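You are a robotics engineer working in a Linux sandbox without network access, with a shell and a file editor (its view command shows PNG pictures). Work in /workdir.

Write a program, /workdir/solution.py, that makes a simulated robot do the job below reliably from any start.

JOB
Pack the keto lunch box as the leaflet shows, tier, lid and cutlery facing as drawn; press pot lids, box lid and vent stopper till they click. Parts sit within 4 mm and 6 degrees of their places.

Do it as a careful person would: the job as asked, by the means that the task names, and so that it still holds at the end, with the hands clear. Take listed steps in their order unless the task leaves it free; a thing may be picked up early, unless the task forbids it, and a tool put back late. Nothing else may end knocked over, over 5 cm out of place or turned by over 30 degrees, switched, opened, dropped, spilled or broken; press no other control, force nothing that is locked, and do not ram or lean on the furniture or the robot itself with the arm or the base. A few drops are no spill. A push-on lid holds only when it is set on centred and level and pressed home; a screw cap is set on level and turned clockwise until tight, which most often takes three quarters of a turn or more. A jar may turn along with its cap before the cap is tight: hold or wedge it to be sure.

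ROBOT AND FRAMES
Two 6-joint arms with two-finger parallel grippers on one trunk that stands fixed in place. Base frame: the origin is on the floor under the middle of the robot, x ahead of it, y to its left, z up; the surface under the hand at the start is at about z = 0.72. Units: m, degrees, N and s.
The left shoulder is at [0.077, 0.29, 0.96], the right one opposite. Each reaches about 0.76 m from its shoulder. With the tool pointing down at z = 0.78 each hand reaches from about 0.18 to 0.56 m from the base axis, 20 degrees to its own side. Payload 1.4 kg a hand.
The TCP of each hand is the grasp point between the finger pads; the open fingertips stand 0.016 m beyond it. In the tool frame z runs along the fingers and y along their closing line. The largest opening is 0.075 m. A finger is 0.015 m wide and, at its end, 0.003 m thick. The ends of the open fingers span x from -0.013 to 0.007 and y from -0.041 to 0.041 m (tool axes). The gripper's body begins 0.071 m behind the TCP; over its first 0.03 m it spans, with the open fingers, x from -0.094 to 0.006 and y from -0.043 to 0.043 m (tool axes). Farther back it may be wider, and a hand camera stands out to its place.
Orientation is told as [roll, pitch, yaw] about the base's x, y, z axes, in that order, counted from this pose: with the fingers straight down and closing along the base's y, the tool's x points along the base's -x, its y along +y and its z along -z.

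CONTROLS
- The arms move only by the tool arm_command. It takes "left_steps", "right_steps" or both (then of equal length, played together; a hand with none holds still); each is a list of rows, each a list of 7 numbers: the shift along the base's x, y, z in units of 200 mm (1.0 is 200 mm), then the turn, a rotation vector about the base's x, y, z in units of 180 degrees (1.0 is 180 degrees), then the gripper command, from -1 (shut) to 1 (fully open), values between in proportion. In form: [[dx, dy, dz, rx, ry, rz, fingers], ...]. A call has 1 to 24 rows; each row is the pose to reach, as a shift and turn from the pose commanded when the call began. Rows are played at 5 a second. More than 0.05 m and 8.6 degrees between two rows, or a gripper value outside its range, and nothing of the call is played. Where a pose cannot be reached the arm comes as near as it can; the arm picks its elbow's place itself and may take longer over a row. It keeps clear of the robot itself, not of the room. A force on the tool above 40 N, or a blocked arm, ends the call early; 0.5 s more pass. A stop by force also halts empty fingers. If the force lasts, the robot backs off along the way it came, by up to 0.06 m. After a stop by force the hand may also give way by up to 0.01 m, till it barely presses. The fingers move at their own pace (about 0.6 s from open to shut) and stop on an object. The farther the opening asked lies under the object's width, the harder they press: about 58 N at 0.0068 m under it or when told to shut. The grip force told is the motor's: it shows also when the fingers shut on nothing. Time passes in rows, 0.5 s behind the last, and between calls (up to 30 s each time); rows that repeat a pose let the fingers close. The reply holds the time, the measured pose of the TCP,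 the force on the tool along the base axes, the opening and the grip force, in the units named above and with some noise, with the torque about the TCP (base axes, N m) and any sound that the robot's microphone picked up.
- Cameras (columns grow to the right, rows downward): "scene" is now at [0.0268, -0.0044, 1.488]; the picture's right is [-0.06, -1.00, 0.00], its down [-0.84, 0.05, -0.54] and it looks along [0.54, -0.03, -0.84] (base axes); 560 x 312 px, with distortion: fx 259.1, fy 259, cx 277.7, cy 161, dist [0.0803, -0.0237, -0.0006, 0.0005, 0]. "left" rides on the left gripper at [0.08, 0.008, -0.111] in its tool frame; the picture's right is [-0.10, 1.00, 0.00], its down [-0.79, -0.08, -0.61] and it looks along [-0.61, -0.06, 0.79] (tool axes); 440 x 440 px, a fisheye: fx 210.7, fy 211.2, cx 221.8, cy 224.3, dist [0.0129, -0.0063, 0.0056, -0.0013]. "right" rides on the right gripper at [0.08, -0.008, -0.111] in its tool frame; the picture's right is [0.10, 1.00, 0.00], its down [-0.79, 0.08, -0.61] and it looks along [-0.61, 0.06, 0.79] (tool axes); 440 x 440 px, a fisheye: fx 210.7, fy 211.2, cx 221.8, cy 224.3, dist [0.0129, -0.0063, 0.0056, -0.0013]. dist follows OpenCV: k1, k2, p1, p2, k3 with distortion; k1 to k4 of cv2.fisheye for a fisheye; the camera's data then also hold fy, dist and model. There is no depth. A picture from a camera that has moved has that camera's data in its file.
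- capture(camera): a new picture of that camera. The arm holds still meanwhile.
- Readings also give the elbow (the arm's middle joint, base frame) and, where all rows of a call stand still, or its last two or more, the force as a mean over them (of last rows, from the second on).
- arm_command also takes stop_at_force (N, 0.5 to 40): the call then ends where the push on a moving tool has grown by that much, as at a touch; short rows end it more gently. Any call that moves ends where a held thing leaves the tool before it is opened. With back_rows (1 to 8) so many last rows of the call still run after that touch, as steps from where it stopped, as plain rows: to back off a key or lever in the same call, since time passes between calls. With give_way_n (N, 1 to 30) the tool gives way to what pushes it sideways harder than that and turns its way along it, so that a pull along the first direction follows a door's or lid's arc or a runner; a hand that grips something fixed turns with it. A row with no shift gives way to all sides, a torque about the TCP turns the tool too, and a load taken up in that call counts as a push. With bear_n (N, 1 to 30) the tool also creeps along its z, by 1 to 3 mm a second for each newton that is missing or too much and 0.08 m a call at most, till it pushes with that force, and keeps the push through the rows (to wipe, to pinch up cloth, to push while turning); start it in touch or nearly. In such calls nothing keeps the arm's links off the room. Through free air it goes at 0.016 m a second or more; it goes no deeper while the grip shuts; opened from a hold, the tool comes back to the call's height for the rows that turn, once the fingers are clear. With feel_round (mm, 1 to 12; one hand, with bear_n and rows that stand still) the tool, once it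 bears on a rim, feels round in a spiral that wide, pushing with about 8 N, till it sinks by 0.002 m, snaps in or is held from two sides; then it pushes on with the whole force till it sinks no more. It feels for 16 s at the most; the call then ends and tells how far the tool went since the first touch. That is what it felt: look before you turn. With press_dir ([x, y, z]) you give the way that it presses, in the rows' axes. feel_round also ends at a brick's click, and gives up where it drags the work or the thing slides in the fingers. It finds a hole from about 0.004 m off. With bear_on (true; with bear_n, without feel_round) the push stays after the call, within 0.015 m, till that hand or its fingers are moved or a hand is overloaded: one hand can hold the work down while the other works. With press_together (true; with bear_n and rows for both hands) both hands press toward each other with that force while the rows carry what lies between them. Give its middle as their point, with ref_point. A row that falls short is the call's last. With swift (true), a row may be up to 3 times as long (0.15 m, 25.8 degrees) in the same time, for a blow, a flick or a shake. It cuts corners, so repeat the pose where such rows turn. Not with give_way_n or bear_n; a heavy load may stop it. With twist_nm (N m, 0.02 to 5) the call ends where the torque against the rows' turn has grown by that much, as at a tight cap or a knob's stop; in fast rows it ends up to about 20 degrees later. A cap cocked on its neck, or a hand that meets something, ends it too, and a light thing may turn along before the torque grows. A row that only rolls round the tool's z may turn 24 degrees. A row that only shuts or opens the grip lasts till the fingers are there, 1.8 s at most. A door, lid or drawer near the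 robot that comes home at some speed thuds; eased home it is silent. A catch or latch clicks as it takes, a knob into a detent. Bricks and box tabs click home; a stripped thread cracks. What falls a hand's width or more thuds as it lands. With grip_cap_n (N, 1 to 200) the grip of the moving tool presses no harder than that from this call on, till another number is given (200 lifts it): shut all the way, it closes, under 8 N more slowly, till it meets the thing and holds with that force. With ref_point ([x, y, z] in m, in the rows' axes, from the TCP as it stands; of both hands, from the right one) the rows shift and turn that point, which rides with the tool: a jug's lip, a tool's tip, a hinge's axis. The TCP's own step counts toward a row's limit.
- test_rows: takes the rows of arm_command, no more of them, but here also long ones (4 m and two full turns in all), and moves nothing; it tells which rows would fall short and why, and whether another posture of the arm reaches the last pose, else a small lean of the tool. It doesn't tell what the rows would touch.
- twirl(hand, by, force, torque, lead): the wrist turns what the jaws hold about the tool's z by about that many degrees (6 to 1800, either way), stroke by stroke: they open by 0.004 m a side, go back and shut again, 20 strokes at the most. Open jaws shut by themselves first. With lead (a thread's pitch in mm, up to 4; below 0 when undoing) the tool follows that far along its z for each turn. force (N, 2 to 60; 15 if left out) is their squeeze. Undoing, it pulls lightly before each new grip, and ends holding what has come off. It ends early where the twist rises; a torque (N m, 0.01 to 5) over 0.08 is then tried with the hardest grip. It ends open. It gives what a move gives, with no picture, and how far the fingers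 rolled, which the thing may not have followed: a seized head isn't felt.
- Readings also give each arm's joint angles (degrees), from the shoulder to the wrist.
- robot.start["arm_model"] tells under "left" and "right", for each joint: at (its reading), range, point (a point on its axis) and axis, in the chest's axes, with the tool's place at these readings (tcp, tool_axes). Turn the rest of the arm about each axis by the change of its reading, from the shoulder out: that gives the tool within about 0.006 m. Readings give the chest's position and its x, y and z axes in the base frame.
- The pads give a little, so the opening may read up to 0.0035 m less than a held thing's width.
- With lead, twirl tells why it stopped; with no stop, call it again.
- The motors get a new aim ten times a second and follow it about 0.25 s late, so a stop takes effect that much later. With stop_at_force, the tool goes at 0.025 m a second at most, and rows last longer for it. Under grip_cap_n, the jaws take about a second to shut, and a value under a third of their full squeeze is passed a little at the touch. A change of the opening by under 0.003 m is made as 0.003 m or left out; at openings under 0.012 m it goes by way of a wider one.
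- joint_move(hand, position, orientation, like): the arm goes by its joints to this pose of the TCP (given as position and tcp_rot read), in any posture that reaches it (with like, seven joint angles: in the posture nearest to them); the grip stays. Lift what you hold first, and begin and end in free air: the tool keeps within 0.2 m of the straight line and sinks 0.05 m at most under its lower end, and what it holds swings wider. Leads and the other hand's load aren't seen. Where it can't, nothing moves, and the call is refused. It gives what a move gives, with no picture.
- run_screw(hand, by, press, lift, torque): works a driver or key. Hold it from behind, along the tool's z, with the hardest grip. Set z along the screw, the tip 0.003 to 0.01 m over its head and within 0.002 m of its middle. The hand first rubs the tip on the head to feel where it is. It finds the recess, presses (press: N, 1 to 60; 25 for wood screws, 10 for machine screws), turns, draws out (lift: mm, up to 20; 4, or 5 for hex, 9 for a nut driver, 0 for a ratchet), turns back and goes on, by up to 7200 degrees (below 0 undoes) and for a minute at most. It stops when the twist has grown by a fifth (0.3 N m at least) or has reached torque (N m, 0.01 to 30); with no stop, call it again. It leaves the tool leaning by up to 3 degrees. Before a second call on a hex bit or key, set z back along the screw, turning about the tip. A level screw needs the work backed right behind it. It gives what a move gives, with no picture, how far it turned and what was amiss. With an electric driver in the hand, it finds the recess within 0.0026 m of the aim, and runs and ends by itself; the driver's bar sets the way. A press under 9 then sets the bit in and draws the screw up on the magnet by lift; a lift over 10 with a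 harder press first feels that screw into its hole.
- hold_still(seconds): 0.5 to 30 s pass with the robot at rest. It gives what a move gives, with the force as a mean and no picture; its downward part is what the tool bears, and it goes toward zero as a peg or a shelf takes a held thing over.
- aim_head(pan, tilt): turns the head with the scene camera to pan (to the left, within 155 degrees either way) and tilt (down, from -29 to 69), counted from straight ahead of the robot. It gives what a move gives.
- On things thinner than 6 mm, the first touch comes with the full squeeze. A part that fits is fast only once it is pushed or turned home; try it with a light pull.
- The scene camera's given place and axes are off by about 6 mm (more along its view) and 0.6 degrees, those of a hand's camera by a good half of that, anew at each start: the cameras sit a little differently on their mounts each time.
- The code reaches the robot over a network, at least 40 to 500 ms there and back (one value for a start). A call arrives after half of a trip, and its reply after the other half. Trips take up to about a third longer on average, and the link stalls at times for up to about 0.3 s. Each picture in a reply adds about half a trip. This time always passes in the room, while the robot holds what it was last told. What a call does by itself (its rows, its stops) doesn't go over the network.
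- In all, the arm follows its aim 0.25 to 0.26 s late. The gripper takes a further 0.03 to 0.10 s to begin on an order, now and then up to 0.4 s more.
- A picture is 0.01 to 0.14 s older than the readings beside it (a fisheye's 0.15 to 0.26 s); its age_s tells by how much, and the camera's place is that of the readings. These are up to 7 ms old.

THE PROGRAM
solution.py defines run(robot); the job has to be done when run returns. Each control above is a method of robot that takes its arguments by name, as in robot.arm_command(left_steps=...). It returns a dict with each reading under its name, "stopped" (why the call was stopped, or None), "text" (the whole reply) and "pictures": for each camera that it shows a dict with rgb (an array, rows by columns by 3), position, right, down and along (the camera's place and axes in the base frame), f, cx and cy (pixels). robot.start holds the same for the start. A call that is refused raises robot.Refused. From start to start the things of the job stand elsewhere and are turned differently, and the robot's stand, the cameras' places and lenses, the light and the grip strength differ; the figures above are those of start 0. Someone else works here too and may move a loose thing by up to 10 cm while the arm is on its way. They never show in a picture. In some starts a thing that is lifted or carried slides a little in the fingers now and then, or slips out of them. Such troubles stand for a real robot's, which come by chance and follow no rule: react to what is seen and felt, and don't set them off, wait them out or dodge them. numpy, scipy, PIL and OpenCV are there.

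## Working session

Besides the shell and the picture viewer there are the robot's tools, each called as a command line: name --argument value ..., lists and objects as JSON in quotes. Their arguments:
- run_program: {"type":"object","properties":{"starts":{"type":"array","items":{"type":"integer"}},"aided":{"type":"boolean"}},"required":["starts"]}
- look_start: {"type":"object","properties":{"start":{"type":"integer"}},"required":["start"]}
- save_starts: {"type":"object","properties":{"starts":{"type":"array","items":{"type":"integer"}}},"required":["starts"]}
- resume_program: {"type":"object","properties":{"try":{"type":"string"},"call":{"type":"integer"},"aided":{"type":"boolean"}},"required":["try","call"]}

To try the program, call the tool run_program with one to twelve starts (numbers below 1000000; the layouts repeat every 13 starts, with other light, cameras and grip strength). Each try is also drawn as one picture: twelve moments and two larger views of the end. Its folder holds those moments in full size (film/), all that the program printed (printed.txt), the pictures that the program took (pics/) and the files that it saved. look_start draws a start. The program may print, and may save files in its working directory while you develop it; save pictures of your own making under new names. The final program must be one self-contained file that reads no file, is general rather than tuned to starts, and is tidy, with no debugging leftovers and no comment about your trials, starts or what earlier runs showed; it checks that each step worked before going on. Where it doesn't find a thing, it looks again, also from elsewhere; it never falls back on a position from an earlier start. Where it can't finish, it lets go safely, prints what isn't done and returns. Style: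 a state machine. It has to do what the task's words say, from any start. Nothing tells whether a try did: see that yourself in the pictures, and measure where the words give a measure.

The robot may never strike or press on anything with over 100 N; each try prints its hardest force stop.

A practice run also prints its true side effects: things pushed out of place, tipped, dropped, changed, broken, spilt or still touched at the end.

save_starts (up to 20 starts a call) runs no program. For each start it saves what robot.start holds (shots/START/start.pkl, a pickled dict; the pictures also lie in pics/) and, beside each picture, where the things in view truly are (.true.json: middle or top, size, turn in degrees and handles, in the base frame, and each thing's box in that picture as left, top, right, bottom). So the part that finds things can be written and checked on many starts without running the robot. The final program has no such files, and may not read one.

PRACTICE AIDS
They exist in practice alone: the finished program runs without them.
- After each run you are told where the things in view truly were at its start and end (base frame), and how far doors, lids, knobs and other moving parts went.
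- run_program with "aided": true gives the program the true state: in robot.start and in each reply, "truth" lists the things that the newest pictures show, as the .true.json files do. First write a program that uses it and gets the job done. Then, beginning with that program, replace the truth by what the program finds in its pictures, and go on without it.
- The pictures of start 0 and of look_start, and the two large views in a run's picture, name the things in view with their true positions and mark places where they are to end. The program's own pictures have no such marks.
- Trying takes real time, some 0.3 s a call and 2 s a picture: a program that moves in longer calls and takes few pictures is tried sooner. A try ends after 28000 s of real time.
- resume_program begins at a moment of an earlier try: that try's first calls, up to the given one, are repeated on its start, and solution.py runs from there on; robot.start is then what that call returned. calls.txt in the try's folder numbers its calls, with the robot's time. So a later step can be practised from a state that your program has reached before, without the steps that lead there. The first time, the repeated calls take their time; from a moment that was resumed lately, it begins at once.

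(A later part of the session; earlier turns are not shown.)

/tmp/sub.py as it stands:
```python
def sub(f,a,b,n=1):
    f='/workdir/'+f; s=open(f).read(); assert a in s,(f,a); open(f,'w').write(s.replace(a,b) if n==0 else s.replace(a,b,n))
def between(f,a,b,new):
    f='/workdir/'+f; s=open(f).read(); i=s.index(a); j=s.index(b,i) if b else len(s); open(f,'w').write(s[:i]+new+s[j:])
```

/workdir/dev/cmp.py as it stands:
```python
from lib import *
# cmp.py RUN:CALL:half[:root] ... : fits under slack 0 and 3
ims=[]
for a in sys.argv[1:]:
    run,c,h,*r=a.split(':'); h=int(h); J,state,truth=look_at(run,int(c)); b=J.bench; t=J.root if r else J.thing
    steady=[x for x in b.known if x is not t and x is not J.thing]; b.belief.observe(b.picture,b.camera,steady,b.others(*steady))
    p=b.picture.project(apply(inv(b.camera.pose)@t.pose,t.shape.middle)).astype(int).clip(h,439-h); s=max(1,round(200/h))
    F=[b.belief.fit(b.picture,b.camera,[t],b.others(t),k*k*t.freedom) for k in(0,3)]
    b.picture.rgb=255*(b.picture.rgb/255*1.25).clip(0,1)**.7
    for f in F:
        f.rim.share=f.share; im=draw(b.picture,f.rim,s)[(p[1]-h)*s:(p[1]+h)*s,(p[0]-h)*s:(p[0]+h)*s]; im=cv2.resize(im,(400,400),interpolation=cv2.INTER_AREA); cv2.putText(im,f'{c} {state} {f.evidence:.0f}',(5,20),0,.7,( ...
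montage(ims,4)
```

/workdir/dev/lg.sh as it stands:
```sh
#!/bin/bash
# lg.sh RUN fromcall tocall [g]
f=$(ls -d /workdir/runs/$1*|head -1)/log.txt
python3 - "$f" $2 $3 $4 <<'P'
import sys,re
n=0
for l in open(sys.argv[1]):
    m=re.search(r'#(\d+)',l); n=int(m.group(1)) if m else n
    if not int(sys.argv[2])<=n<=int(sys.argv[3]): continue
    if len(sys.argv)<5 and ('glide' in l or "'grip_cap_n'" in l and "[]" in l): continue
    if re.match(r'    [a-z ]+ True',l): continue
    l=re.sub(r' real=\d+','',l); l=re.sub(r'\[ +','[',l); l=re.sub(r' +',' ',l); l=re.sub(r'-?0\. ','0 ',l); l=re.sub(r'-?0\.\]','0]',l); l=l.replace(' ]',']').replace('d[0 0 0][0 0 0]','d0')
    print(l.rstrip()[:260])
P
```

run_program --starts '[0,1,2,3,4]' --aided true

```text
start 0: the program ran to its end; ended at 523 s after 176 calls; force stops 0; side effects: none; picture: runs/020_start0/film.png
truly, at the start (base frame, m): upper tier middle [0.549, 0.213, 0.752], turned -5.0 degrees; dip pot middle [0.56, -0.394, 0.748], turned -90.0 degrees; hard boiled egg middle [0.56, -0.242, 0.758], turned -90.0 degrees; hard boiled egg middle [0.56, -0.318, 0.758], turned -90.0 degrees; dip pot middle [0.56, -0.47, 0.748], turned -90.0 degrees; waxed cheese round middle [0.637, -0.242, 0.737], turned -90.0 degrees; waxed cheese round middle [0.637, -0.318, 0.737], turned -90.0 degrees; almond cup middle [0.475, -0.56, 0.742], turned -90.0 degrees; lunch fork middle [0.388, 0.028, 0.739], turned -90.0 degrees; lunch spoon middle [0.388, -0.128, 0.739], turned -90.0 degrees; divider middle [0.446, 0.002, 0.758], turned -90.0 degrees; divider middle [0.486, 0.002, 0.758], turned -90.0 degrees; ice pack middle [0.475, -0.442, 0.737], turned 0.0 degrees; egg cradle middle [0.474, -0.28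, 0.752], turned 0.0 degrees; olive cup middle [0.555, -0.56, 0.742], turned -90.0 degrees; blueberry cup middle [0.635, -0.56, 0.742], turned -90.0 degrees
truly, at the end (base frame, m): upper tier middle [0.328, -0.375, 0.81], turned -90.0 degrees; dip pot middle [0.56, -0.394, 0.748], turned -90.0 degrees; hard boiled egg middle [0.56, -0.242, 0.758], turned -90.0 degrees; hard boiled egg middle [0.56, -0.318, 0.758], turned -90.0 degrees; dip pot middle [0.56, -0.47, 0.748], turned -90.0 degrees; waxed cheese round middle [0.637, -0.242, 0.737], turned -90.0 degrees; waxed cheese round middle [0.637, -0.318, 0.737], turned -90.0 degrees; almond cup middle [0.329, -0.297, 0.809], turned -24.0 degrees; lunch fork middle [0.388, 0.028, 0.739], turned -90.0 degrees; lunch spoon middle [0.388, -0.128, 0.739], turned -90.0 degrees; divider middle [0.446, 0.002, 0.758], turned -90.0 degrees; divider middle [0.486, 0.002, 0.758], turned -90.0 degrees; ice pack middle [0.475, -0.442, 0.737], turned 0.0 degrees; egg cradle middle [0.474, -0.28, 0.752], turned 0.0 degrees; olive cup middle [0.328, -0.376, 0.809], turned -73.0 degrees; blueberry cup middle [0.328, -0.452, 0.809], turned -109.0 degrees
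done 21 real 827

start 1: the program ran to its end; ended at 565 s after 179 calls; force stops 0; side effects: none; picture: runs/020_start1/film.png
truly, at the start (base frame, m): upper tier middle [0.566, 0.215, 0.752], turned -9.0 degrees; dip pot middle [0.56, -0.394, 0.748], turned -90.0 degrees; hard boiled egg middle [0.56, -0.242, 0.758], turned -90.0 degrees; hard boiled egg middle [0.56, -0.318, 0.758], turned -90.0 degrees; dip pot middle [0.56, -0.47, 0.748], turned -90.0 degrees; waxed cheese round middle [0.637, -0.242, 0.737], turned -90.0 degrees; waxed cheese round middle [0.637, -0.318, 0.737], turned -90.0 degrees; almond cup middle [0.475, -0.56, 0.742], turned -90.0 degrees; lunch fork middle [0.388, 0.028, 0.739], turned -90.0 degrees; lunch spoon middle [0.388, -0.128, 0.739], turned -90.0 degrees; divider middle [0.446, 0.002, 0.758], turned -90.0 degrees; divider middle [0.486, 0.002, 0.758], turned -90.0 degrees; ice pack middle [0.475, -0.442, 0.737], turned 0.0 degrees; egg cradle middle [0.474, -0.28, 0.752], turned 0.0 degrees; olive cup middle [0.555, -0.56, 0.742], turned -90.0 degrees; blueberry cup middle [0.635, -0.56, 0.742], turned -90.0 degrees
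truly, at the end (base frame, m): upper tier middle [0.339, -0.381, 0.81], turned -90.0 degrees; dip pot middle [0.56, -0.394, 0.748], turned -90.0 degrees; hard boiled egg middle [0.56, -0.242, 0.758], turned -90.0 degrees; hard boiled egg middle [0.56, -0.318, 0.758], turned -90.0 degrees; dip pot middle [0.56, -0.47, 0.748], turned -90.0 degrees; waxed cheese round middle [0.637, -0.242, 0.737], turned -90.0 degrees; waxed cheese round middle [0.637, -0.318, 0.737], turned -90.0 degrees; almond cup middle [0.475, -0.56, 0.742], turned -90.0 degrees; lunch fork middle [0.388, 0.028, 0.739], turned -90.0 degrees; lunch spoon middle [0.388, -0.128, 0.739], turned -90.0 degrees; divider middle [0.446, 0.002, 0.758], turned -90.0 degrees; divider middle [0.486, 0.002, 0.758], turned -90.0 degrees; ice pack middle [0.475, -0.442, 0.737], turned 0.0 degrees; egg cradle middle [0.474, -0.28, 0.752], turned 0.0 degrees; olive cup middle [0.555, -0.56, 0.742], turned -90.0 degrees; blueberry cup middle [0.635, -0.56, 0.742], turned -90.0 degrees
done 21 real 898

start 2: the program ran to its end; ended at 630 s after 213 calls; force stops 0; side effects: none; picture: runs/020_start2/film.png
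truly, at the start (base frame, m): upper tier middle [0.575, 0.214, 0.752], turned 6.0 degrees; dip pot middle [0.56, -0.394, 0.748], turned -90.0 degrees; hard boiled egg middle [0.56, -0.242, 0.758], turned -90.0 degrees; hard boiled egg middle [0.56, -0.318, 0.758], turned -90.0 degrees; dip pot middle [0.56, -0.47, 0.748], turned -90.0 degrees; waxed cheese round middle [0.637, -0.242, 0.737], turned -90.0 degrees; waxed cheese round middle [0.637, -0.318, 0.737], turned -90.0 degrees; almond cup middle [0.475, -0.56, 0.742], turned -90.0 degrees; lunch fork middle [0.388, 0.028, 0.739], turned -90.0 degrees; lunch spoon middle [0.388, -0.128, 0.739], turned -90.0 degrees; divider middle [0.446, 0.003, 0.758], turned -90.0 degrees; divider middle [0.486, 0.003, 0.758], turned -90.0 degrees; ice pack middle [0.475, -0.442, 0.737], turned 0.0 degrees; egg cradle middle [0.474, -0.28, 0.752], turned 0.0 degrees; olive cup middle [0.555, -0.56, 0.742], turned -90.0 degrees; blueberry cup middle [0.635, -0.56, 0.742], turned -90.0 degrees
truly, at the end (base frame, m): upper tier middle [0.325, -0.381, 0.81], turned -91.0 degrees; dip pot middle [0.56, -0.394, 0.748], turned -90.0 degrees; hard boiled egg middle [0.56, -0.242, 0.758], turned -90.0 degrees; hard boiled egg middle [0.56, -0.318, 0.758], turned -90.0 degrees; dip pot middle [0.56, -0.47, 0.748], turned -90.0 degrees; waxed cheese round middle [0.637, -0.242, 0.737], turned -90.0 degrees; waxed cheese round middle [0.637, -0.318, 0.737], turned -90.0 degrees; almond cup middle [0.475, -0.56, 0.742], turned -90.0 degrees; lunch fork middle [0.28, -0.381, 0.848], turned -91.0 degrees; lunch spoon middle [0.372, -0.383, 0.848], turned -91.0 degrees; divider middle [0.446, 0.003, 0.758], turned -90.0 degrees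; divider middle [0.486, 0.003, 0.758], turned -90.0 degrees; ice pack middle [0.475, -0.442, 0.737], turned 0.0 degrees; egg cradle middle [0.474, -0.28, 0.752], turned 0.0 degrees; olive cup middle [0.555, -0.56, 0.742], turned -90.0 degrees; blueberry cup middle [0.635, -0.56, 0.742], turned -90.0 degrees
done 21 real 1023

start 3: the program ran to its end; ended at 422 s after 139 calls; force stops 0; side effects: lb potlid0 is still touched; picture: runs/020_start3/film.png
truly, at the start (base frame, m): upper tier middle [0.549, 0.196, 0.752], turned -1.0 degrees; dip pot middle [0.56, -0.394, 0.748], turned -90.0 degrees; hard boiled egg middle [0.56, -0.242, 0.758], turned -90.0 degrees; hard boiled egg middle [0.56, -0.318, 0.758], turned -90.0 degrees; dip pot middle [0.56, -0.47, 0.748], turned -90.0 degrees; waxed cheese round middle [0.637, -0.242, 0.737], turned -90.0 degrees; waxed cheese round middle [0.637, -0.318, 0.737], turned -90.0 degrees; almond cup middle [0.475, -0.56, 0.742], turned -90.0 degrees; lunch fork middle [0.388, 0.028, 0.739], turned -90.0 degrees; lunch spoon middle [0.388, -0.128, 0.739], turned -90.0 degrees; divider middle [0.446, 0.002, 0.758], turned -90.0 degrees; divider middle [0.486, 0.002, 0.758], turned -90.0 degrees; ice pack middle [0.475, -0.442, 0.737], turned 0.0 degrees; egg cradle middle [0.474, -0.28, 0.752], turned 0.0 degrees; olive cup middle [0.555, -0.56, 0.742], turned -90.0 degrees; blueberry cup middle [0.635, -0.56, 0.742], turned -90.0 degrees
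truly, at the end (base frame, m): upper tier middle [0.549, 0.196, 0.752], turned -1.0 degrees; dip pot middle [0.361, -0.288, 0.744], turned -77.0 degrees; hard boiled egg middle [0.56, -0.242, 0.758], turned -90.0 degrees; hard boiled egg middle [0.56, -0.318, 0.758], turned -90.0 degrees; dip pot middle [0.289, -0.289, 0.744], turned 35.0 degrees; waxed cheese round middle [0.637, -0.242, 0.737], turned -90.0 degrees; waxed cheese round middle [0.637, -0.318, 0.737], turned -90.0 degrees; almond cup middle [0.475, -0.56, 0.742], turned -90.0 degrees; lunch fork middle [0.388, 0.028, 0.739], turned -90.0 degrees; lunch spoon middle [0.388, -0.128, 0.739], turned -90.0 degrees; divider middle [0.446, 0.002, 0.758], turned -90.0 degrees; divider middle [0.486, 0.002, 0.758], turned -90.0 degrees; ice pack middle [0.475, -0.442, 0.737], turned 0.0 degrees; egg cradle middle [0.474, -0.28, 0.752], turned 0.0 degrees; olive cup middle [0.555, -0.56, 0.742], turned -90.0 degrees; blueberry cup middle [0.635, -0.56, 0.742], turned -90.0 degrees
done 9 real 719

start 4: the program ran to its end; ended at 1175 s after 418 calls; force stops 0; side effects: none; picture: runs/020_start4/film.png
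truly, at the start (base frame, m): upper tier middle [0.543, 0.211, 0.752], turned -5.0 degrees; dip pot middle [0.551, -0.397, 0.748], turned -90.0 degrees; hard boiled egg middle [0.551, -0.245, 0.758], turned -90.0 degrees; hard boiled egg middle [0.551, -0.321, 0.758], turned -90.0 degrees; dip pot middle [0.551, -0.473, 0.748], turned -90.0 degrees; waxed cheese round middle [0.628, -0.245, 0.737], turned -90.0 degrees; waxed cheese round middle [0.628, -0.321, 0.737], turned -90.0 degrees; almond cup middle [0.465, -0.563, 0.742], turned -90.0 degrees; lunch fork middle [0.388, 0.028, 0.739], turned -90.0 degrees; lunch spoon middle [0.388, -0.128, 0.739], turned -90.0 degrees; divider middle [0.446, 0.002, 0.758], turned -90.0 degrees; divider middle [0.486, 0.002, 0.758], turned -90.0 degrees; ice pack middle [0.466, -0.445, 0.737], turned 0.0 degrees; egg cradle middle [0.465, -0.283, 0.752], turned 0.0 degrees; olive cup middle [0.545, -0.563, 0.742], turned -90.0 degrees; blueberry cup middle [0.625, -0.563, 0.742], turned -90.0 degrees
truly, at the end (base frame, m): upper tier middle [0.543, 0.211, 0.752], turned -5.0 degrees; dip pot middle [0.551, -0.397, 0.748], turned -90.0 degrees; hard boiled egg middle [0.551, -0.245, 0.758], turned -90.0 degrees; hard boiled egg middle [0.551, -0.321, 0.758], turned -90.0 degrees; dip pot middle [0.551, -0.473, 0.748], turned -90.0 degrees; waxed cheese round middle [0.3, -0.458, 0.751], turned -151.0 degrees; waxed cheese round middle [0.371, -0.457, 0.751], turned -155.0 degrees; almond cup middle [0.465, -0.563, 0.742], turned -90.0 degrees; lunch fork middle [0.388, 0.028, 0.739], turned -90.0 degrees; lunch spoon middle [0.388, -0.128, 0.739], turned -90.0 degrees; divider middle [0.446, 0.002, 0.758], turned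 -90.0 degrees; divider middle [0.486, 0.002, 0.758], turned -90.0 degrees; ice pack middle [0.335, -0.459, 0.733], turned 89.0 degrees; egg cradle middle [0.465, -0.283, 0.752], turned 0.0 degrees; olive cup middle [0.545, -0.563, 0.742], turned -90.0 degrees; blueberry cup middle [0.625, -0.563, 0.742], turned -90.0 degrees
not done: cheese, pot lid, pot lid, divider, divider, tier, almond cup, olive cup, blueberry cup, lid, stopper, spoon, fork
done 8 real 1807
```

```bash
cd /workdir
dev/lg.sh 020_start1 60 200 | grep -v "^next_step\|^plan" | cut -c1-230
```

```text
check 13 tier #62 t=196
 look #63 cam[-1. 0.3 -0.2] | tier 295 0.85 d[-0.1 -0.9 0.2][-0.1 -0.2 0.1] | err[-0.6 1.9 0.1] tilt 0.2/0 | off[-0.8 0.3 0.2][-0.1 -0.2 0.2] lift 0.8 Fz -2.6 w 15.6
 truth [0.275, 0.039, 0.744] [0.72, 0.768] -90.0 0
 grasp right lean 4 yaw 90 -> 90 [350.9 42.5 752.1] [412.7 -379.7 820.3]
approach 13 tier #64 t=204
 look #66 cam[1.8 0.1 -0.7] | tier 290 0.90 d[0.4 0.3 0.2][-0.1 0.1 -0.1] | err[-0.3 1.5 0.4] tilt 0.3/0
pick 13 tier #66 t=209
 look #68 cam[0.3 0.8 -0.1] | tier 258 0.83 d[-0.1 0.4 0.1][-0.1 0.1 -0.1] | err[0.2 1.5 0.5] tilt 0.4/0
 look #72 cam[0.9 -0.3 -0.2] | err[-0.1 1.9 0.5] tilt 0.5/0
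carry 13 tier #73 t=236
 look #75 cam[0.1 0.8 -0.4] | tier 203 0.86 d0 | err[0.3 0.9 0.7] tilt 1.3/1 | off[-417.2 -63.8 13.][-0.4 -1.3 0.3] lift 17.9 Fz -3.5 w 2.3
 look #77 cam[0.2 -0.6 0.7] | box 58 0.90 d[0.2 -0.2 0.7][0.1 -0.1 -0.2] | tier 203 0.86 d[0 0 -0.2][0 -0.1 0] | err[-2.3 -0.2 1.] tilt 0.1/1 | off[-0.6 -58.3 23.1][0.2 -0.1 -0.1] lift 23.7 Fz -1.1 w 2.3
align 13 tier #78 t=249
 look #82 cam[0.4 -0.9 0.4] | box 0 0.00 d[0.1 -0.2 0.2][0 0 0] | tier 203 0.85 d0 | err[-2. 0 1.3] tilt 0.3/1 | off[0.5 1.2 10.2][0.3 0 0] lift 10.7 Fz -2.1 w 2.3
lower 13 tier #82 t=266
 look #84 cam[0.3 0.4 0] | box 0 0.00 d[0 -0.1 0.1][0 0 0] | tier 203 0.84 d0 | err[-2.5 -0.9 1.5] tilt 0.1/1 | off[0.5 -0.2 -0.7][0.2 -0.2 -0.3] lift -0.1 Fz -1.0 w 2.3
release 13 tier #84 t=272
check 13 tier #88 t=283
 look #89 cam[0.2 -1.6 0.3] | box 0 0.00 d[0.2 0.2 0][0 0 0] | tier 257 0.84 d[0.6 0.6 -0.5][0 -0.3 -0.1] | err[-2. -0.9 2.7] tilt 0.3/0 | off[0.4 0.1 -0.5][0 -0.3 -0.2] lift 0.2 Fz -3.8 w 15.6
 look #92 cam[0.3 0.3 0.3] | box 0 0.00 d[0 0.1 0][0 0 0] | tier 251 0.84 d[-0.2 -0.1 0.1][-0.2 -0.2 0] | err[-1.8 -0.6 2.8] tilt 0.5/0 | off[0.1 0 -0.4][-0.3 -0.5 -0.2] lift 0.9 Fz -0.5 w 15.6
 truth [0.338, -0.38, 0.81] [0.786, 0.834] -90.0 0
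 grasp left lean 20 yaw -9 -> -90 [596.4 401.3 755.1] [274. 41.5 747.1]
approach 17 lid #93 t=299
 look #95 cam[-0.1 1. 0.2] | lid 158 0.92 d0
pick 17 lid #95 t=303
 look #97 cam[0.7 -0.2 0.6] | lid 95 0.85 d[-0.1 -0.1 0][0.1 0 0]
 look #101 cam[0.2 -0.4 -0.1]
carry 17 lid #102 t=329
 look #104 cam[0.4 -0.5 0.5] | lid 90 0.86 d0 | off[-355.2 295.9 125.7][-3.1 2. 80.9] lift 133.9 Fz -3.5 w 13.7
 look #106 cam[-0.5 0.6 0] | lid 91 0.80 d0 | off[-4.2 0.4 132.7][-0.7 1.1 0.6] lift 135.9 Fz -1.3 w 13.7
align 17 lid #108 t=349
 look #110 cam[-1.2 0 -0.2] | lid 91 0.89 d0 | off[-1. -1.8 15.7][0.1 0.2 -0.2] lift 16.3 Fz -0.1 w 13.7
lower 17 lid #110 t=354
 look #112 cam[-1.4 0 -0.3] | lid 91 0.89 d0 | off[0.4 0.4 1.9][0.3 0 0.2] lift 2.4 Fz 2.1 w 13.7
release 17 lid #112 t=361
check 17 lid #116 t=371
 look #117 cam[-0.8 0.6 0.1] | lid 155 0.91 d[0.6 -0.2 0.6][0.1 0 -0.1] | off[1.2 0.7 0.6][0.1 0 0.1] lift 0.8 Fz -1.7 w 21.5
 grasp right lean 4 yaw 90 -> 89 [274.7 40.2 747.8] [336.7 -379.1 857.9]
approach 17 lid #119 t=379
 look #121 cam[0.9 -0.8 -0.2] | lid 145 0.89 d[0 0.3 -0.1][0 0 -0.1]
pick 17 lid #121 t=385
 look #123 cam[0.8 -0.3 -0.3] | lid 114 0.89 d[0 0.1 0.3][0 0 0]
 look #127 cam[0.4 0 -0.1]
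carry 17 lid #128 t=411
 look #130 cam[0.5 0 0.1] | lid 89 0.91 d0 | off[-411.4 -71.1 21.8][-0.9 -1.8 0.7] lift 24.3 Fz -3.2 w 13.7
 look #132 cam[0.1 -0.1 0.3] | box 0 0.00 d[0.1 -0.3 -0.2][0 0.1 -0.1] | lid 89 0.91 d0 | off[-0.8 -58.7 26.3][-0.4 -0.4 -0.1] lift 28.2 Fz -1.5 w 13.7
align 17 lid #134 t=431
 look #136 cam[0 -0.4 0.2] | box 0 0.00 d[0 -0.1 0][0 0 0] | lid 88 0.91 d0 | off[0.3 -0.6 11.1][0 0.1 -0.2] lift 11.5 Fz -1.7 w 13.7
lower 17 lid #136 t=436
 look #138 cam[-0.1 -0.2 0.2] | box 0 0.00 d[0 -0.1 0.1][0 0 0] | lid 89 0.90 d0 | off[0.8 0 0.7][0.2 0 -0.4] lift 1.2 Fz -1.3 w 13.7
press 17 lid #138 t=442
 press #139 10 N miss [0.4 0.1 0][-0.4 0 0.4] F [-0.4, -0.2, 8.4]
 look #140 cam[0.3 -0.5 0.2] | box 0 0.00 d[0 0 0.1][0 0 0] | lid 89 0.91 d0 | off[0.6 0.1 0][0.3 0.2 -0.4] lift 0.9 Fz 8.4 w 13.7
 press #141 18 N miss [0.3 -0.8 0.4][-0.4 0 0.2] F [1.0, 0.2, 16.5]
 look #142 cam[0.5 -1.2 0.3] | box 0 0.00 d[0 0 0.1][0 0 0] | lid 89 0.91 d0 | off[0.4 0.3 -0.1][0.3 0.3 -0.4] lift 0.8 Fz 16.5 w 13.7
 #143 {} ['heard: snap'] w 0.0137 g 56.4 F [0.9, -0.5, 22.4]
 press #143 25 N miss [1.6 0 1.9][-0.5 -0.1 0.4] F [0.9, -0.5, 22.4]
 look #144 cam[1.3 -0.6 0.6] | box 0 0.00 d[0 0 0.1][0 0 0] | lid 79 0.91 d0 | off[0.4 -0.1 -1.3][0.2 0.4 -0.5] lift -0.2 Fz 22.4 w 13.7
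release 17 lid #144 t=461
check 17 lid #148 t=472
 look #149 cam[-0.1 -0.3 -0.1] | box 0 0.00 d[-0.3 -0.3 0][0 0 0] | lid 121 0.90 d[-1.2 -0.7 0.2][0.6 0.1 0.2] | off[1.7 0 0.2][0.6 0.1 -0.3] lift 1.3 Fz -2.5 w 21.5
 look #152 cam[0.1 0.8 -0.1] | box 0 0.00 d[0 0.1 0][0 0 0] | lid 121 0.91 d[-0.2 0.1 -0.1][0 0.1 0] | off[1.5 0.1 0.2][0.6 0.3 -0.3] lift 1.5 Fz -0.1 w 21.5
 grasp right lean 4 yaw 24 -> -43 [466. -140.3 752.] [334.8 -478.7 863.7]
approach 18 stopper #152 t=481
 look #154 cam[-0.5 -0.7 -0.1] | stopper 40 0.89 d[0.1 0.2 0][0 0 0]
pick 18 stopper #154 t=493
 look #156 cam[-0.1 0.4 -0.1] | stopper 40 0.79 d[0.1 -0.1 0][0 0 0]
 look #159 cam[0.2 -0.2 0]
carry 18 stopper #160 t=513
 look #162 cam[0 -0.6 0.5] | stopper 18 0.90 d0 | off[-260.1 245.7 35.7][-1.8 1.1 67.2] lift 35.4 Fz -3.4 w 20.3
 look #164 cam[-0.4 0.5 -0.1] | box 0 0.00 d0 | stopper 18 0.85 d0 | off[-1.6 1. 40.3][-0.3 0.8 0.4] lift 40.4 Fz 0.2 w 20.3
align 18 stopper #165 t=527
 look #167 cam[-0.9 -0.4 0] | box 0 0.00 d0 | stopper 18 0.83 d0 | off[0.1 -1. 12.1][-0.1 -0.2 0] lift 12.1 Fz -0.2 w 20.3
lower 18 stopper #167 t=532
 look #169 cam[-0.6 1.1 -0.3] | box 0 0.00 d0 | stopper 19 0.77 d0 | off[0 -0.1 1.7][0.1 -0.2 -0.3] lift 1.7 Fz 0.6 w 20.3
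press 18 stopper #169 t=539
 #170 {} ['heard: snap'] w 0.0203 g 56.5 F [-2.5, 1.5, 9.2]
 press #170 10 N miss [-1.2 -0.9 0.3][0.1 0.2 0.1] F [-2.5, 1.5, 9.2]
 look #171 cam[-0.7 -0.6 0.3] | box 0 0.00 d0 | stopper 13 0.77 d0 | off[0 0.5 0.1][0.1 -0.2 -0.3] lift 0.1 Fz 9.2 w 20.3
release 18 stopper #171 t=546
check 18 stopper #175 t=556
 look #176 cam[-0.6 -0.1 -0.1] | box 0 0.00 d[-0.1 0.1 0][0 0 0] | stopper 36 0.86 d[-0.2 -0.1 0.1][0 -0.1 0] | off[0.3 -0.2 0.1][0 -0.1 -0.4] lift 0.1 Fz -1.6 w 28.5
 look #178 cam[0.3 0.4 -0.7] | box 0 0.00 d[0.1 -0.1 0][0 0 0] | stopper 40 0.83 d[-0.1 0 0.1][0.1 0 0] | off[0.2 -0.2 0.2][0 -0.1 -0.4] lift 0.2 Fz -0.7 w 28.5
finish 21 stopper #178 t=560
```

```bash
cd /workdir; dev/lg.sh 020_start3 90 200 | grep -v "^next_step\|^plan" | cut -c1-230
```

```text
check 4 pot #92 t=296
 look #93 cam[0.1 0.1 0] | box 80 0.90 d[-0.1 -0.5 0.1][0 0 0.1] | pot 54 0.73 d[0.2 -0.1 -0.7][-0.1 0.1 0] | err[11.3 -6. 1.3] tilt 0.2/0 | off[-0.5 -0.8 -0.7][-0.1 0.1 -0.2] lift -0.7 Fz -3.2 w 50.3
 look #96 cam[0.1 0.9 0] | box 140 0.54 d[0.2 0.1 0][0 0 0] | pot 58 0.87 d[-0.4 -0.2 -0.2][0.1 0.7 0] | err[11.6 -6.2 1.1] tilt 0.7/0 | off[-0.9 -0.9 -0.9][0 0.8 -0.3] lift -0.6 Fz -0.6 w 50.3
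 truth [0.359, -0.289, 0.744] [0.724, 0.764] -72.0 0
 truth [0.288, -0.29, 0.744] [0.724, 0.764] 35.0 0
 grasp right lean 32 yaw -12 -> 18 [644.5 -402.4 744.5] [367.9 -296.6 774.2]
approach 9 pot lid #96 t=305
 look #98 cam[1.1 1.5 0.1] | pot lid 58 0.86 d0
pick 9 pot lid #98 t=314
 look #100 cam[0.9 1. -0.2] | pot lid 58 0.78 d[-0.2 0 0][0 0 0]
 look #104 cam[0.4 0.3 -0.7]
carry 9 pot lid #105 t=340
 look #107 cam[0.6 0.6 0] | pot lid 43 0.83 d0 | off[180.5 -224.3 51.5][0.3 0.8 -29.9] lift 50.2 Fz -3.3 w 47.9
 look #109 cam[0.1 0.1 -0.3] | box 87 0.54 d[-0.3 0.2 -0.1][0 0 0] | pot lid 43 0.83 d0 | off[-2.5 -2.1 59.4][0.2 0.6 -1.5] lift 59.7 Fz -1.4 w 47.9
align 9 pot lid #110 t=353
 look #112 cam[0.4 0.3 0] | box 85 0.39 d[-0.1 0 -0.1][0 0 0] | pot lid 42 0.76 d0 | off[0.1 0.1 10.8][-0.1 0.1 -0.3] lift 10.8 Fz 0.2 w 47.9
lower 9 pot lid #112 t=358
 look #114 cam[0.2 0.8 0] | box 80 0.35 d[-0.1 0.1 -0.1][0 0 0] | pot lid 42 0.74 d[-1.5 0.3 0.3][1.1 7.1 0] | off[0.9 -0.6 4.6][0.9 6.7 -0.2] lift 7.5 Fz 5.7 w 47.8
 rub #115 2 N miss [1.8 0.1 0.7][-0.1 -0.5 0.4] F [3.1, 0.8, -2.0]
 look #117 cam[0.3 0.6 -0.1] | box 74 0.38 d[0 0 -0.1][0 0 0] | pot lid 43 0.75 d[-1.3 0.2 0.6][0.6 5.5 0] | off[1.4 0.1 3.5][0.5 4.9 0] lift 5.6 Fz 2.1 w 47.8
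align 9 pot lid #118 t=383
 look #120 cam[0.4 0.7 0.2] | box 73 0.48 d0 | pot lid 43 0.77 d0 | off[0 1.1 10.3][0.1 0.3 -0.1] lift 10.4 Fz -0.7 w 47.6
lower 9 pot lid #120 t=388
 look #122 cam[0.5 0.9 0.3] | box 56 0.58 d0 | pot lid 20 0.78 d0 | off[7.9 -0.8 7.8][-0.1 -1.9 0.4] lift 8.6 Fz 3.2 w 47.6
 rub #123 2 N miss [5.3 0.5 3.9][0 -1.4 0.2] F [2.0, 1.0, -2.5]
 look #125 cam[0.4 1. 0] | box 75 0.41 d0 | pot lid 0 0.00 d0 | off[0.7 0.1 2.2][0.1 -0.3 -0.1] lift 2.3 Fz 3.6 w 47.6
press 9 pot lid #125 t=407
 #126 {} ["right hand out of reach, approached as far as the arm can: row 9 (row 9: the arm would meet the robot's body; short by 0.004 m and 1.0 degrees)"] w 0.0476 g 32.2 F [1.7, -0.4, 9.3]
recover 9 pot lid #126 t=410
 #127 {} ["right hand out of reach, approached as far as the arm can: row 1 (row 1: the arm would meet the robot's body; short by 0.009 m and 0.0 degrees)"] w 0.0476 g 31.4 F [-0.1, 0.7, 9.2]
recover 9 pot lid #127 t=411
 #128 {} ["right hand out of reach, approached as far as the arm can: row 1 (row 1: the arm would meet the robot's body; short by 0.009 m and 0.0 degrees)"] w 0.0476 g 31.7 F [1.0, -0.1, 8.9]
recover 9 pot lid #128 t=412
 #129 {} ["right hand out of reach, approached as far as the arm can: row 1 (row 1: the arm would meet the robot's body; short by 0.009 m and 0.0 degrees)"] w 0.0476 g 32.0 F [0.7, -0.7, 9.7]
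recover 9 pot lid #129 t=413
 #130 {} ["right hand out of reach, approached as far as the arm can: row 1 (row 1: the arm would meet the robot's body; short by 0.009 m and 0.0 degrees)"] w 0.0476 g 31.7 F [1.1, -0.5, 9.4]
recover 9 pot lid #130 t=414
 #131 {} ["right hand out of reach, approached as far as the arm can: row 1 (row 1: the arm would meet the robot's body; short by 0.009 m and 0.0 degrees)"] w 0.0476 g 32.2 F [0.2, -0.1, 9.2]
recover 9 pot lid #131 t=414
 #132 {} ["right hand out of reach, approached as far as the arm can: row 1 (row 1: the arm would meet the robot's body; short by 0.009 m and 0.0 degrees)"] w 0.0476 g 31.4 F [1.2, 0.4, 8.9]
recover 9 pot lid #132 t=415
 #133 {} ["right hand out of reach, approached as far as the arm can: row 1 (row 1: the arm would meet the robot's body; short by 0.009 m and 0.0 degrees)"] w 0.0476 g 32.6 F [0.4, 0.0, 9.2]
recover 9 pot lid #133 t=416
 #134 {} ["right hand out of reach, approached as far as the arm can: row 1 (row 1: the arm would meet the robot's body; short by 0.009 m and 0.0 degrees)"] w 0.0476 g 32.0 F [0.9, 0.5, 8.7]
recover 9 pot lid #134 t=417
 #135 {} ["right hand out of reach, approached as far as the arm can: row 1 (row 1: the arm would meet the robot's body; short by 0.009 m and 0.0 degrees)"] w 0.0476 g 32.2 F [0.4, 0.0, 9.2]
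recover 9 pot lid #135 t=418
 #136 {} ["right hand out of reach, approached as far as the arm can: row 1 (row 1: the arm would meet the robot's body; short by 0.009 m and 0.0 degrees)"] w 0.0476 g 31.8 F [0.9, 0.2, 9.8]
recover 9 pot lid #136 t=419
 #137 {} ["right hand out of reach, approached as far as the arm can: row 1 (row 1: the arm would meet the robot's body; short by 0.009 m and 0.0 degrees)"] w 0.0476 g 31.9 F [0.9, -0.5, 9.4]
recover 9 pot lid #137 t=420
 #138 {} ["right hand out of reach, approached as far as the arm can: row 1 (row 1: the arm would meet the robot's body; short by 0.009 m and 0.0 degrees)"] w 0.0476 g 31.8 F [1.5, -0.1, 8.5]
recover 9 pot lid #138 t=421
finish 9 pot lid #138 t=421
 #139 {} ["right hand out of reach, approached as far as the arm can: row 1 (row 1: the arm would meet the robot's body; short by 0.009 m and 0.0 degrees)"] w 0.0476 g 31.7 F [0.8, -0.2, 9.1]
```

```bash
cd /workdir; dev/lg.sh 020_start4 50 190 | grep -v "^next_step\|^plan" | sed 's/cam\[[^]]*\]//' | cut -c1-210
```

```text
 look #50  | ice pack 47 0.78 d0 | err[-4.1 -7.8 0.7] tilt 4.1/4 | off[-12.5 115.3 83.8][-3.8 -1.5 -89.5] lift 82.8 Fz -3.4 w 49.4
 look #52  | box 138 0.54 d[-0.2 0 0.2][0 0 0] | ice pack 47 0.76 d0 | err[-2. -6. 1.4] tilt 10.6/10 | off[2.7 -6.2 93.8][-1.6 -10.5 -0.4] lift 91.0 Fz -1.5 w 49.4
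align 2 ice pack #54 t=177
 look #57  | box 113 0.77 d[0 0 -0.1][0 -0.1 0] | ice pack 28 0.76 d0 | err[-1.4 -6.1 -0.3] tilt 10.9/11 | off[1.9 -0.8 12.9][0 -10.8 -0.4] lift 8.3 Fz 0.1 w 49.4
lower 2 ice pack #57 t=188
 look #60  | box 108 0.79 d[0 0 -0.1][0 -0.1 0] | ice pack 28 0.76 d0 | err[-1.8 -6.4 -0.6] tilt 11.5/11 | off[0.4 1.9 3.6][0.1 -11.3 -0.1] lift -0.9 Fz -0.5 w 49.4
release 2 ice pack #60 t=200
check 2 ice pack #64 t=209
 look #65  | box 168 0.60 d[-0.2 -0.2 0.1][0 0 0] | ice pack 46 0.83 d[0 -1. -1.4][-0.6 2.5 0.1] | err[-2.9 -5.6 0.7] tilt 2.6/0 | off[-0.4 0.9 -1.4][-0.6 2.6 -0.1] lift 0.3 Fz -2.5 w 57.4
 look #67  | box 84 0.91 d[0.3 0.1 0.1][0 0 -0.1] | ice pack 48 0.77 d[0.2 -0.5 0.4][0 -0.9 -0.1] | err[-3.5 -5.9 1.3] tilt 1.7/0 | off[-0.3 0.4 -1.][-0.6 1.6 -0.2] lift 0.3 Fz 0.1 w 57.4
 truth [0.334, -0.454, 0.733] [0.724, 0.742] 89.0 0
 grasp right lean 28 yaw 12 -> -18 [621.8 -327.1 747.7] [362.9 -459.3 763.8]
approach 7 cheese #67 t=215
 look #70  | cheese 56 0.85 d[-0.1 0 0.1][0 0 0] | err[-3.3 -5.5 -1.7] tilt 0.1/0
pick 7 cheese #70 t=226
 look #72  | cheese 48 0.79 d0 | err[-3.3 -5.5 -1.8] tilt 0.1/0
 look #78  | err[-3.2 -5.9 -2.3] tilt 0.3/0
carry 7 cheese #79 t=258
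 look #81  | cheese 38 0.83 d0 | err[-3.2 -5.1 -1.3] tilt 2.2/2 | off[146.7 241.5 62.5][-0.3 1.8 30.5] lift 61.0 Fz -2.2 w 42.9
 look #83  | box 93 0.82 d[-0.2 -0.1 0.1][0 0 0] | cheese 38 0.77 d0 | err[-4.5 -5.3 -0.1] tilt 1.4/1 | off[-0.9 3.8 72.4][0.2 1.1 1.] lift 72.8 Fz -0.7 w 42.9
align 7 cheese #84 t=270
 look #88  | box 80 0.75 d[-0.1 0.1 0][0 0 0] | cheese 38 0.74 d0 | err[-3.6 -5.5 -0.2] tilt 0.6/0 | off[-0.8 0.2 6.4][0 0.2 0.2] lift 6.5 Fz 0.0 w 42.9
lower 7 cheese #88 t=286
 look #90  | box 72 0.71 d[-0.1 0 0][0 0 0] | cheese 38 0.70 d0 | err[-4.2 -5.5 -0.7] tilt 0.7/1 | off[3.4 0.1 -0.1][-0.1 -0.8 0] lift 0.1 Fz 0.2 w 42.9
release 7 cheese #90 t=292
check 7 cheese #94 t=301
 look #95  | box 105 0.82 d[-0.2 0 0][0 0 0] | cheese 33 0.84 d[3.8 0.9 -4.5][-0.9 -5.6 0] | err[-1.3 -5.6 -4.1] tilt 5.4/0 | off[6.7 1.3 -4.5][-0.9 -5.6 0.1] lift -2.4 Fz -4.5 w 50.9
 look #97  | box 83 0.91 d[0.4 0.1 0.1][0 0 0] | cheese 47 0.85 d[-2.5 -1.1 1.8][-0.6 -1.5 0] | err[-4.2 -5.5 -2.5] tilt 7.0/0 | off[4.1 0.2 -2.9][-1.5 -7.1 0.1] lift -0.2 Fz -0.8 w 50.9
 look #99  | box 134 0.91 d[-0.1 0 0.1][0 0 0] | cheese 36 0.91 d[-1.9 3.2 -6.9][-1.6 5.9 0] | err[-2.8 -2.5 -9.5] tilt 3.5/0 | off[3. 3.2 -10.1][-3.1 -1.1 -0.1] lift -8.9 Fz -0.9 w 50.9
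 truth [0.373, -0.456, 0.751] [0.742, 0.761] -121.0 0
 grasp right lean 32 yaw -17 -> -18 [367. -456.6 753.7] [362.6 -458.9 763.9]
approach 7 cheese #99 t=312
 look #101  | cheese 33 0.85 d[0.7 -3.1 8.][2.5 2.4 0] | err[-3.6 -5.3 -1.3] tilt 1.8/0
pick 7 cheese #101 t=318
 look #103  | cheese 42 0.36 d[1. -0.3 0.1][1.2 -3. 0] | err[-3.3 -6. -1.3] tilt 1.4/0
 look #109  | err[-3.8 -6.1 -1.5] tilt 0.8/0
carry 7 cheese #110 t=350
 look #112  | cheese 43 0.76 d[-0.7 -0.2 -2.3][0.1 -0.6 0] | err[-3.9 -4.6 0.4] tilt 2.6/3 | off[-4. -8.1 62.9][-1.3 1.7 -1.] lift 63.8 Fz -3.9 w 42.9
 look #114  | box 83 0.83 d0 | cheese 43 0.74 d0 | err[-4.5 -5. 0.6] tilt 2.0/3 | off[-1.2 -7.9 67.1][-1.1 1.1 -1.] lift 67.7 Fz -1.9 w 42.9
align 7 cheese #116 t=364
 look #119  | box 78 0.79 d0 | cheese 43 0.74 d0 | err[-4.4 -5. -0.4] tilt 0.3/1 | off[0.7 0.3 7.1][0 -0.3 0.2] lift 7.2 Fz -0.2 w 42.9
lower 7 cheese #119 t=375
 look #121  | box 75 0.79 d0 | cheese 43 0.66 d0 | err[-4.6 -4.9 -0.2] tilt 0.5/1 | off[2.8 0.5 0.4][0.2 -0.8 0.1] lift 0.7 Fz -0.4 w 42.9
release 7 cheese #121 t=381
check 7 cheese #125 t=390
 look #126  | box 93 0.85 d[0.1 -0.2 0][0 0 0] | cheese 56 0.56 d[0.3 -0.7 -0.4][0 -0.1 0] | err[-5.2 -4.9 0.1] tilt 0.4/0 | off[2.4 0.4 -0.4][0 -0.1 0.2] lift -0.3 Fz -2.8 w 50.9
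 look #128  | box 82 0.91 d[0.4 0.2 0][0 0 0] | cheese 56 0.76 d[0.4 0.1 -0.8][0.2 -0.6 0] | err[-4.7 -5.4 -0.7] tilt 0.5/0 | off[2.8 0.5 -1.2][0.2 -0.7 0.2] lift -0.9 Fz 0.3 w 50.9
 look #130  | box 133 0.91 d[-0.1 0.1 0.1][0 0 0] | cheese 34 0.91 d[0.2 3.3 -9.2][-5.5 -0.6 0] | err[-2.4 -2. -10] tilt 5.7/0 | off[3.1 3.8 -10.4][-5.3 -1.4 0.2] lift -8.4 Fz -0.5 w 50.9
 truth [0.373, -0.456, 0.751] [0.742, 0.761] -120.0 0
 grasp right lean 27 yaw -4 -> -19 [368.1 -456.5 753.5] [363.1 -459.4 764.]
approach 7 cheese #130 t=402
 look #132  | cheese 39 0.84 d[5. -1.8 3.4][-4.6 3.3 0] | err[1.7 -5.3 -6.4] tilt 10.5/0
pick 7 cheese #132 t=407
 look #134  | cheese 41 0.49 d[0.1 0 1.4][3. -2.2 0] | err[1.5 -5.3 -5.] tilt 7.3/0
 look #138  | err[2. -5.7 -4.9] tilt 6.2/1
carry 7 cheese #139 t=428
 look #141  | cheese 46 0.76 d[-3.4 -1.3 2.][2.4 -3.7 0] | err[-2.3 -4.5 -1.8] tilt 5.4/1 | off[-2.9 2.7 71.8][-3.4 -4.2 12.2] lift 73.7 Fz -2.4 w 44.8
 look #143  | box 80 0.90 d0 | cheese 46 0.73 d0 | err[-1.7 -5. -2.] tilt 0.5/6 | off[-2.7 3.1 77.5][-0.1 -0.6 1.1] lift 77.7 Fz -1.0 w 44.8
align 7 cheese #144 t=437
 look #146  | box 59 0.73 d0 | cheese 46 0.73 d0 | err[-2.4 -5.3 -2.3] tilt 0.5/7 | off[-0.7 0.7 7.2][-0.1 0 0.2] lift 7.2 Fz 0.0 w 44.8
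lower 7 cheese #146 t=443
 look #148  | box 49 0.77 d0 | cheese 46 0.68 d0 | err[-1.9 -5.4 -2.4] tilt 0.6/6 | off[1.2 0.9 0.1][-0.1 -0.5 0.3] lift 0.3 Fz 2.3 w 44.8
release 7 cheese #148 t=449
check 7 cheese #152 t=458
 look #153  | box 116 0.85 d[0.8 1.2 0][0 0 -0.3] | cheese 34 0.87 d[4.6 1.5 -8.6][-7.9 -1.4 0] | err[3.4 -6.3 -8.2] tilt 8.3/0 | off[5.3 2.5 -8.6][-7.9 -1.4 0.3] lift -5.6 Fz -3.3 w 52.8
 look #155  | box 84 0.91 d[1.8 1. 0.6][0.2 -0.2 -0.6] | cheese 45 0.89 d[-5.2 -2.9 4.8][4.8 -7.9 0] | err[-3. -6.1 -2.2] tilt 9.9/0 | off[0 0.3 -3.5][-3.1 -9.3 0.9] lift 0.1 Fz 0.2 w 52.8
 look #157  | box 131 0.92 d[-0.5 0 0][-0.2 0.1 -0.1] | cheese 43 0.86 d[-2.6 2.1 -3.1][-0.9 4.6 0] | err[-2.7 -3.2 -6.] tilt 6.3/0 | off[-2.1 2.2 -7.2][-4. -4.7 0.7] lift -4.9 Fz -0.3 w 52.8
 truth [0.369, -0.456, 0.751] [0.742, 0.761] -134.0 0
 grasp right lean 33 yaw -3 -> -20 [362.6 -457.4 757.1] [363.1 -461.7 764.5]
approach 7 cheese #157 t=469
 look #159  | cheese 38 0.84 d[4.8 1.5 0.8][-1.4 1.9 0] | err[1.9 -5. -5.2] tilt 6.3/0
pick 7 cheese #159 t=475
 look #161  | cheese 39 0.36 d[-0.1 -0.4 1.7][3. -0.5 0] | err[1.4 -5.1 -3.6] tilt 4.1/0
 look #166  | err[-0.4 -6.5 -3.7] tilt 4.6/0
carry 7 cheese #167 t=502
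 look #169  | cheese 40 0.74 d[0 0 0][0 0 -0.1] | err[0.4 -5.6 -2.6] tilt 3.8/2 | off[-3.4 1. 67.7][-1.4 -3.6 12.6] lift 69.2 Fz -1.8 w 43.3
 look #171  | box 80 0.88 d0 | cheese 39 0.68 d0 | err[0.2 -6.5 -2.5] tilt 0.6/3 | off[0.1 1.7 75.9][0.4 -0.8 0.7] lift 76.2 Fz -0.8 w 43.3
align 7 cheese #172 t=511
 look #176  | box 79 0.77 d[0 0 -0.1][0.1 0 0] | cheese 41 0.70 d0 | err[0.1 -6.6 -2.5] tilt 0.5/4 | off[-1.4 -0.4 6.][0 0.1 0] lift 6.0 Fz -0.7 w 42.9
 look #179  | box 78 0.77 d[0 0 -0.1][0 0 0] | cheese 41 0.66 d0 | err[-0.1 -6.4 -3.] tilt 0.7/3 | off[-0.3 -0.2 6.6][-0.2 0 0.1] lift 6.7 Fz -0.5 w 42.9
lower 7 cheese #179 t=539
 look #181  | box 76 0.74 d[0 0 -0.1][0 0 0] | cheese 30 0.65 d0 | err[-0.1 -6.7 -3.4] tilt 0.3/3 | off[-0.2 1.1 -1.7][0.1 -0.2 0] lift -1.7 Fz -0.8 w 42.9
release 7 cheese #181 t=545
check 7 cheese #185 t=554
 look #186  | box 104 0.83 d[-0.2 -0.1 0][0 0 0] | cheese 56 0.56 d[-1.7 -1. -1.][0 0 0] | err[-2.8 -5.3 -0.6] tilt 0.4/0 | off[-1.9 -1. -1.][0 0 -0.1] lift -1.0 Fz -2.8 w 50.9
 look #188  | box 83 0.90 d[0.4 0.1 0.1][0 0 0] | cheese 56 0.79 d[-0.4 -0.4 -0.6][0.3 -0.3 0] | err[-3.4 -5.6 -1.2] tilt 0.2/0 | off[-2.3 -1.4 -1.7][0.3 -0.4 -0.1] lift -1.5 Fz 0.3 w 50.9
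 look #190  | box 131 0.92 d[-0.1 0 0][0 0 0] | cheese 56 0.75 d[-0.5 0 0][0 0 0] | err[-3.6 -5.1 -1.2] tilt 0.1/0 | off[-2.7 -1.3 -1.7][0.3 -0.3 -0.1] lift -1.5 Fz -2.0 w 50.9
 truth [0.367, -0.456, 0.751] [0.742, 0.761] -145.0 0
 grasp right lean 32 yaw -44 -> -20 [360.8 -458.6 762.1] [362.8 -461.4 763.8]
approach 7 cheese #190 t=566
```

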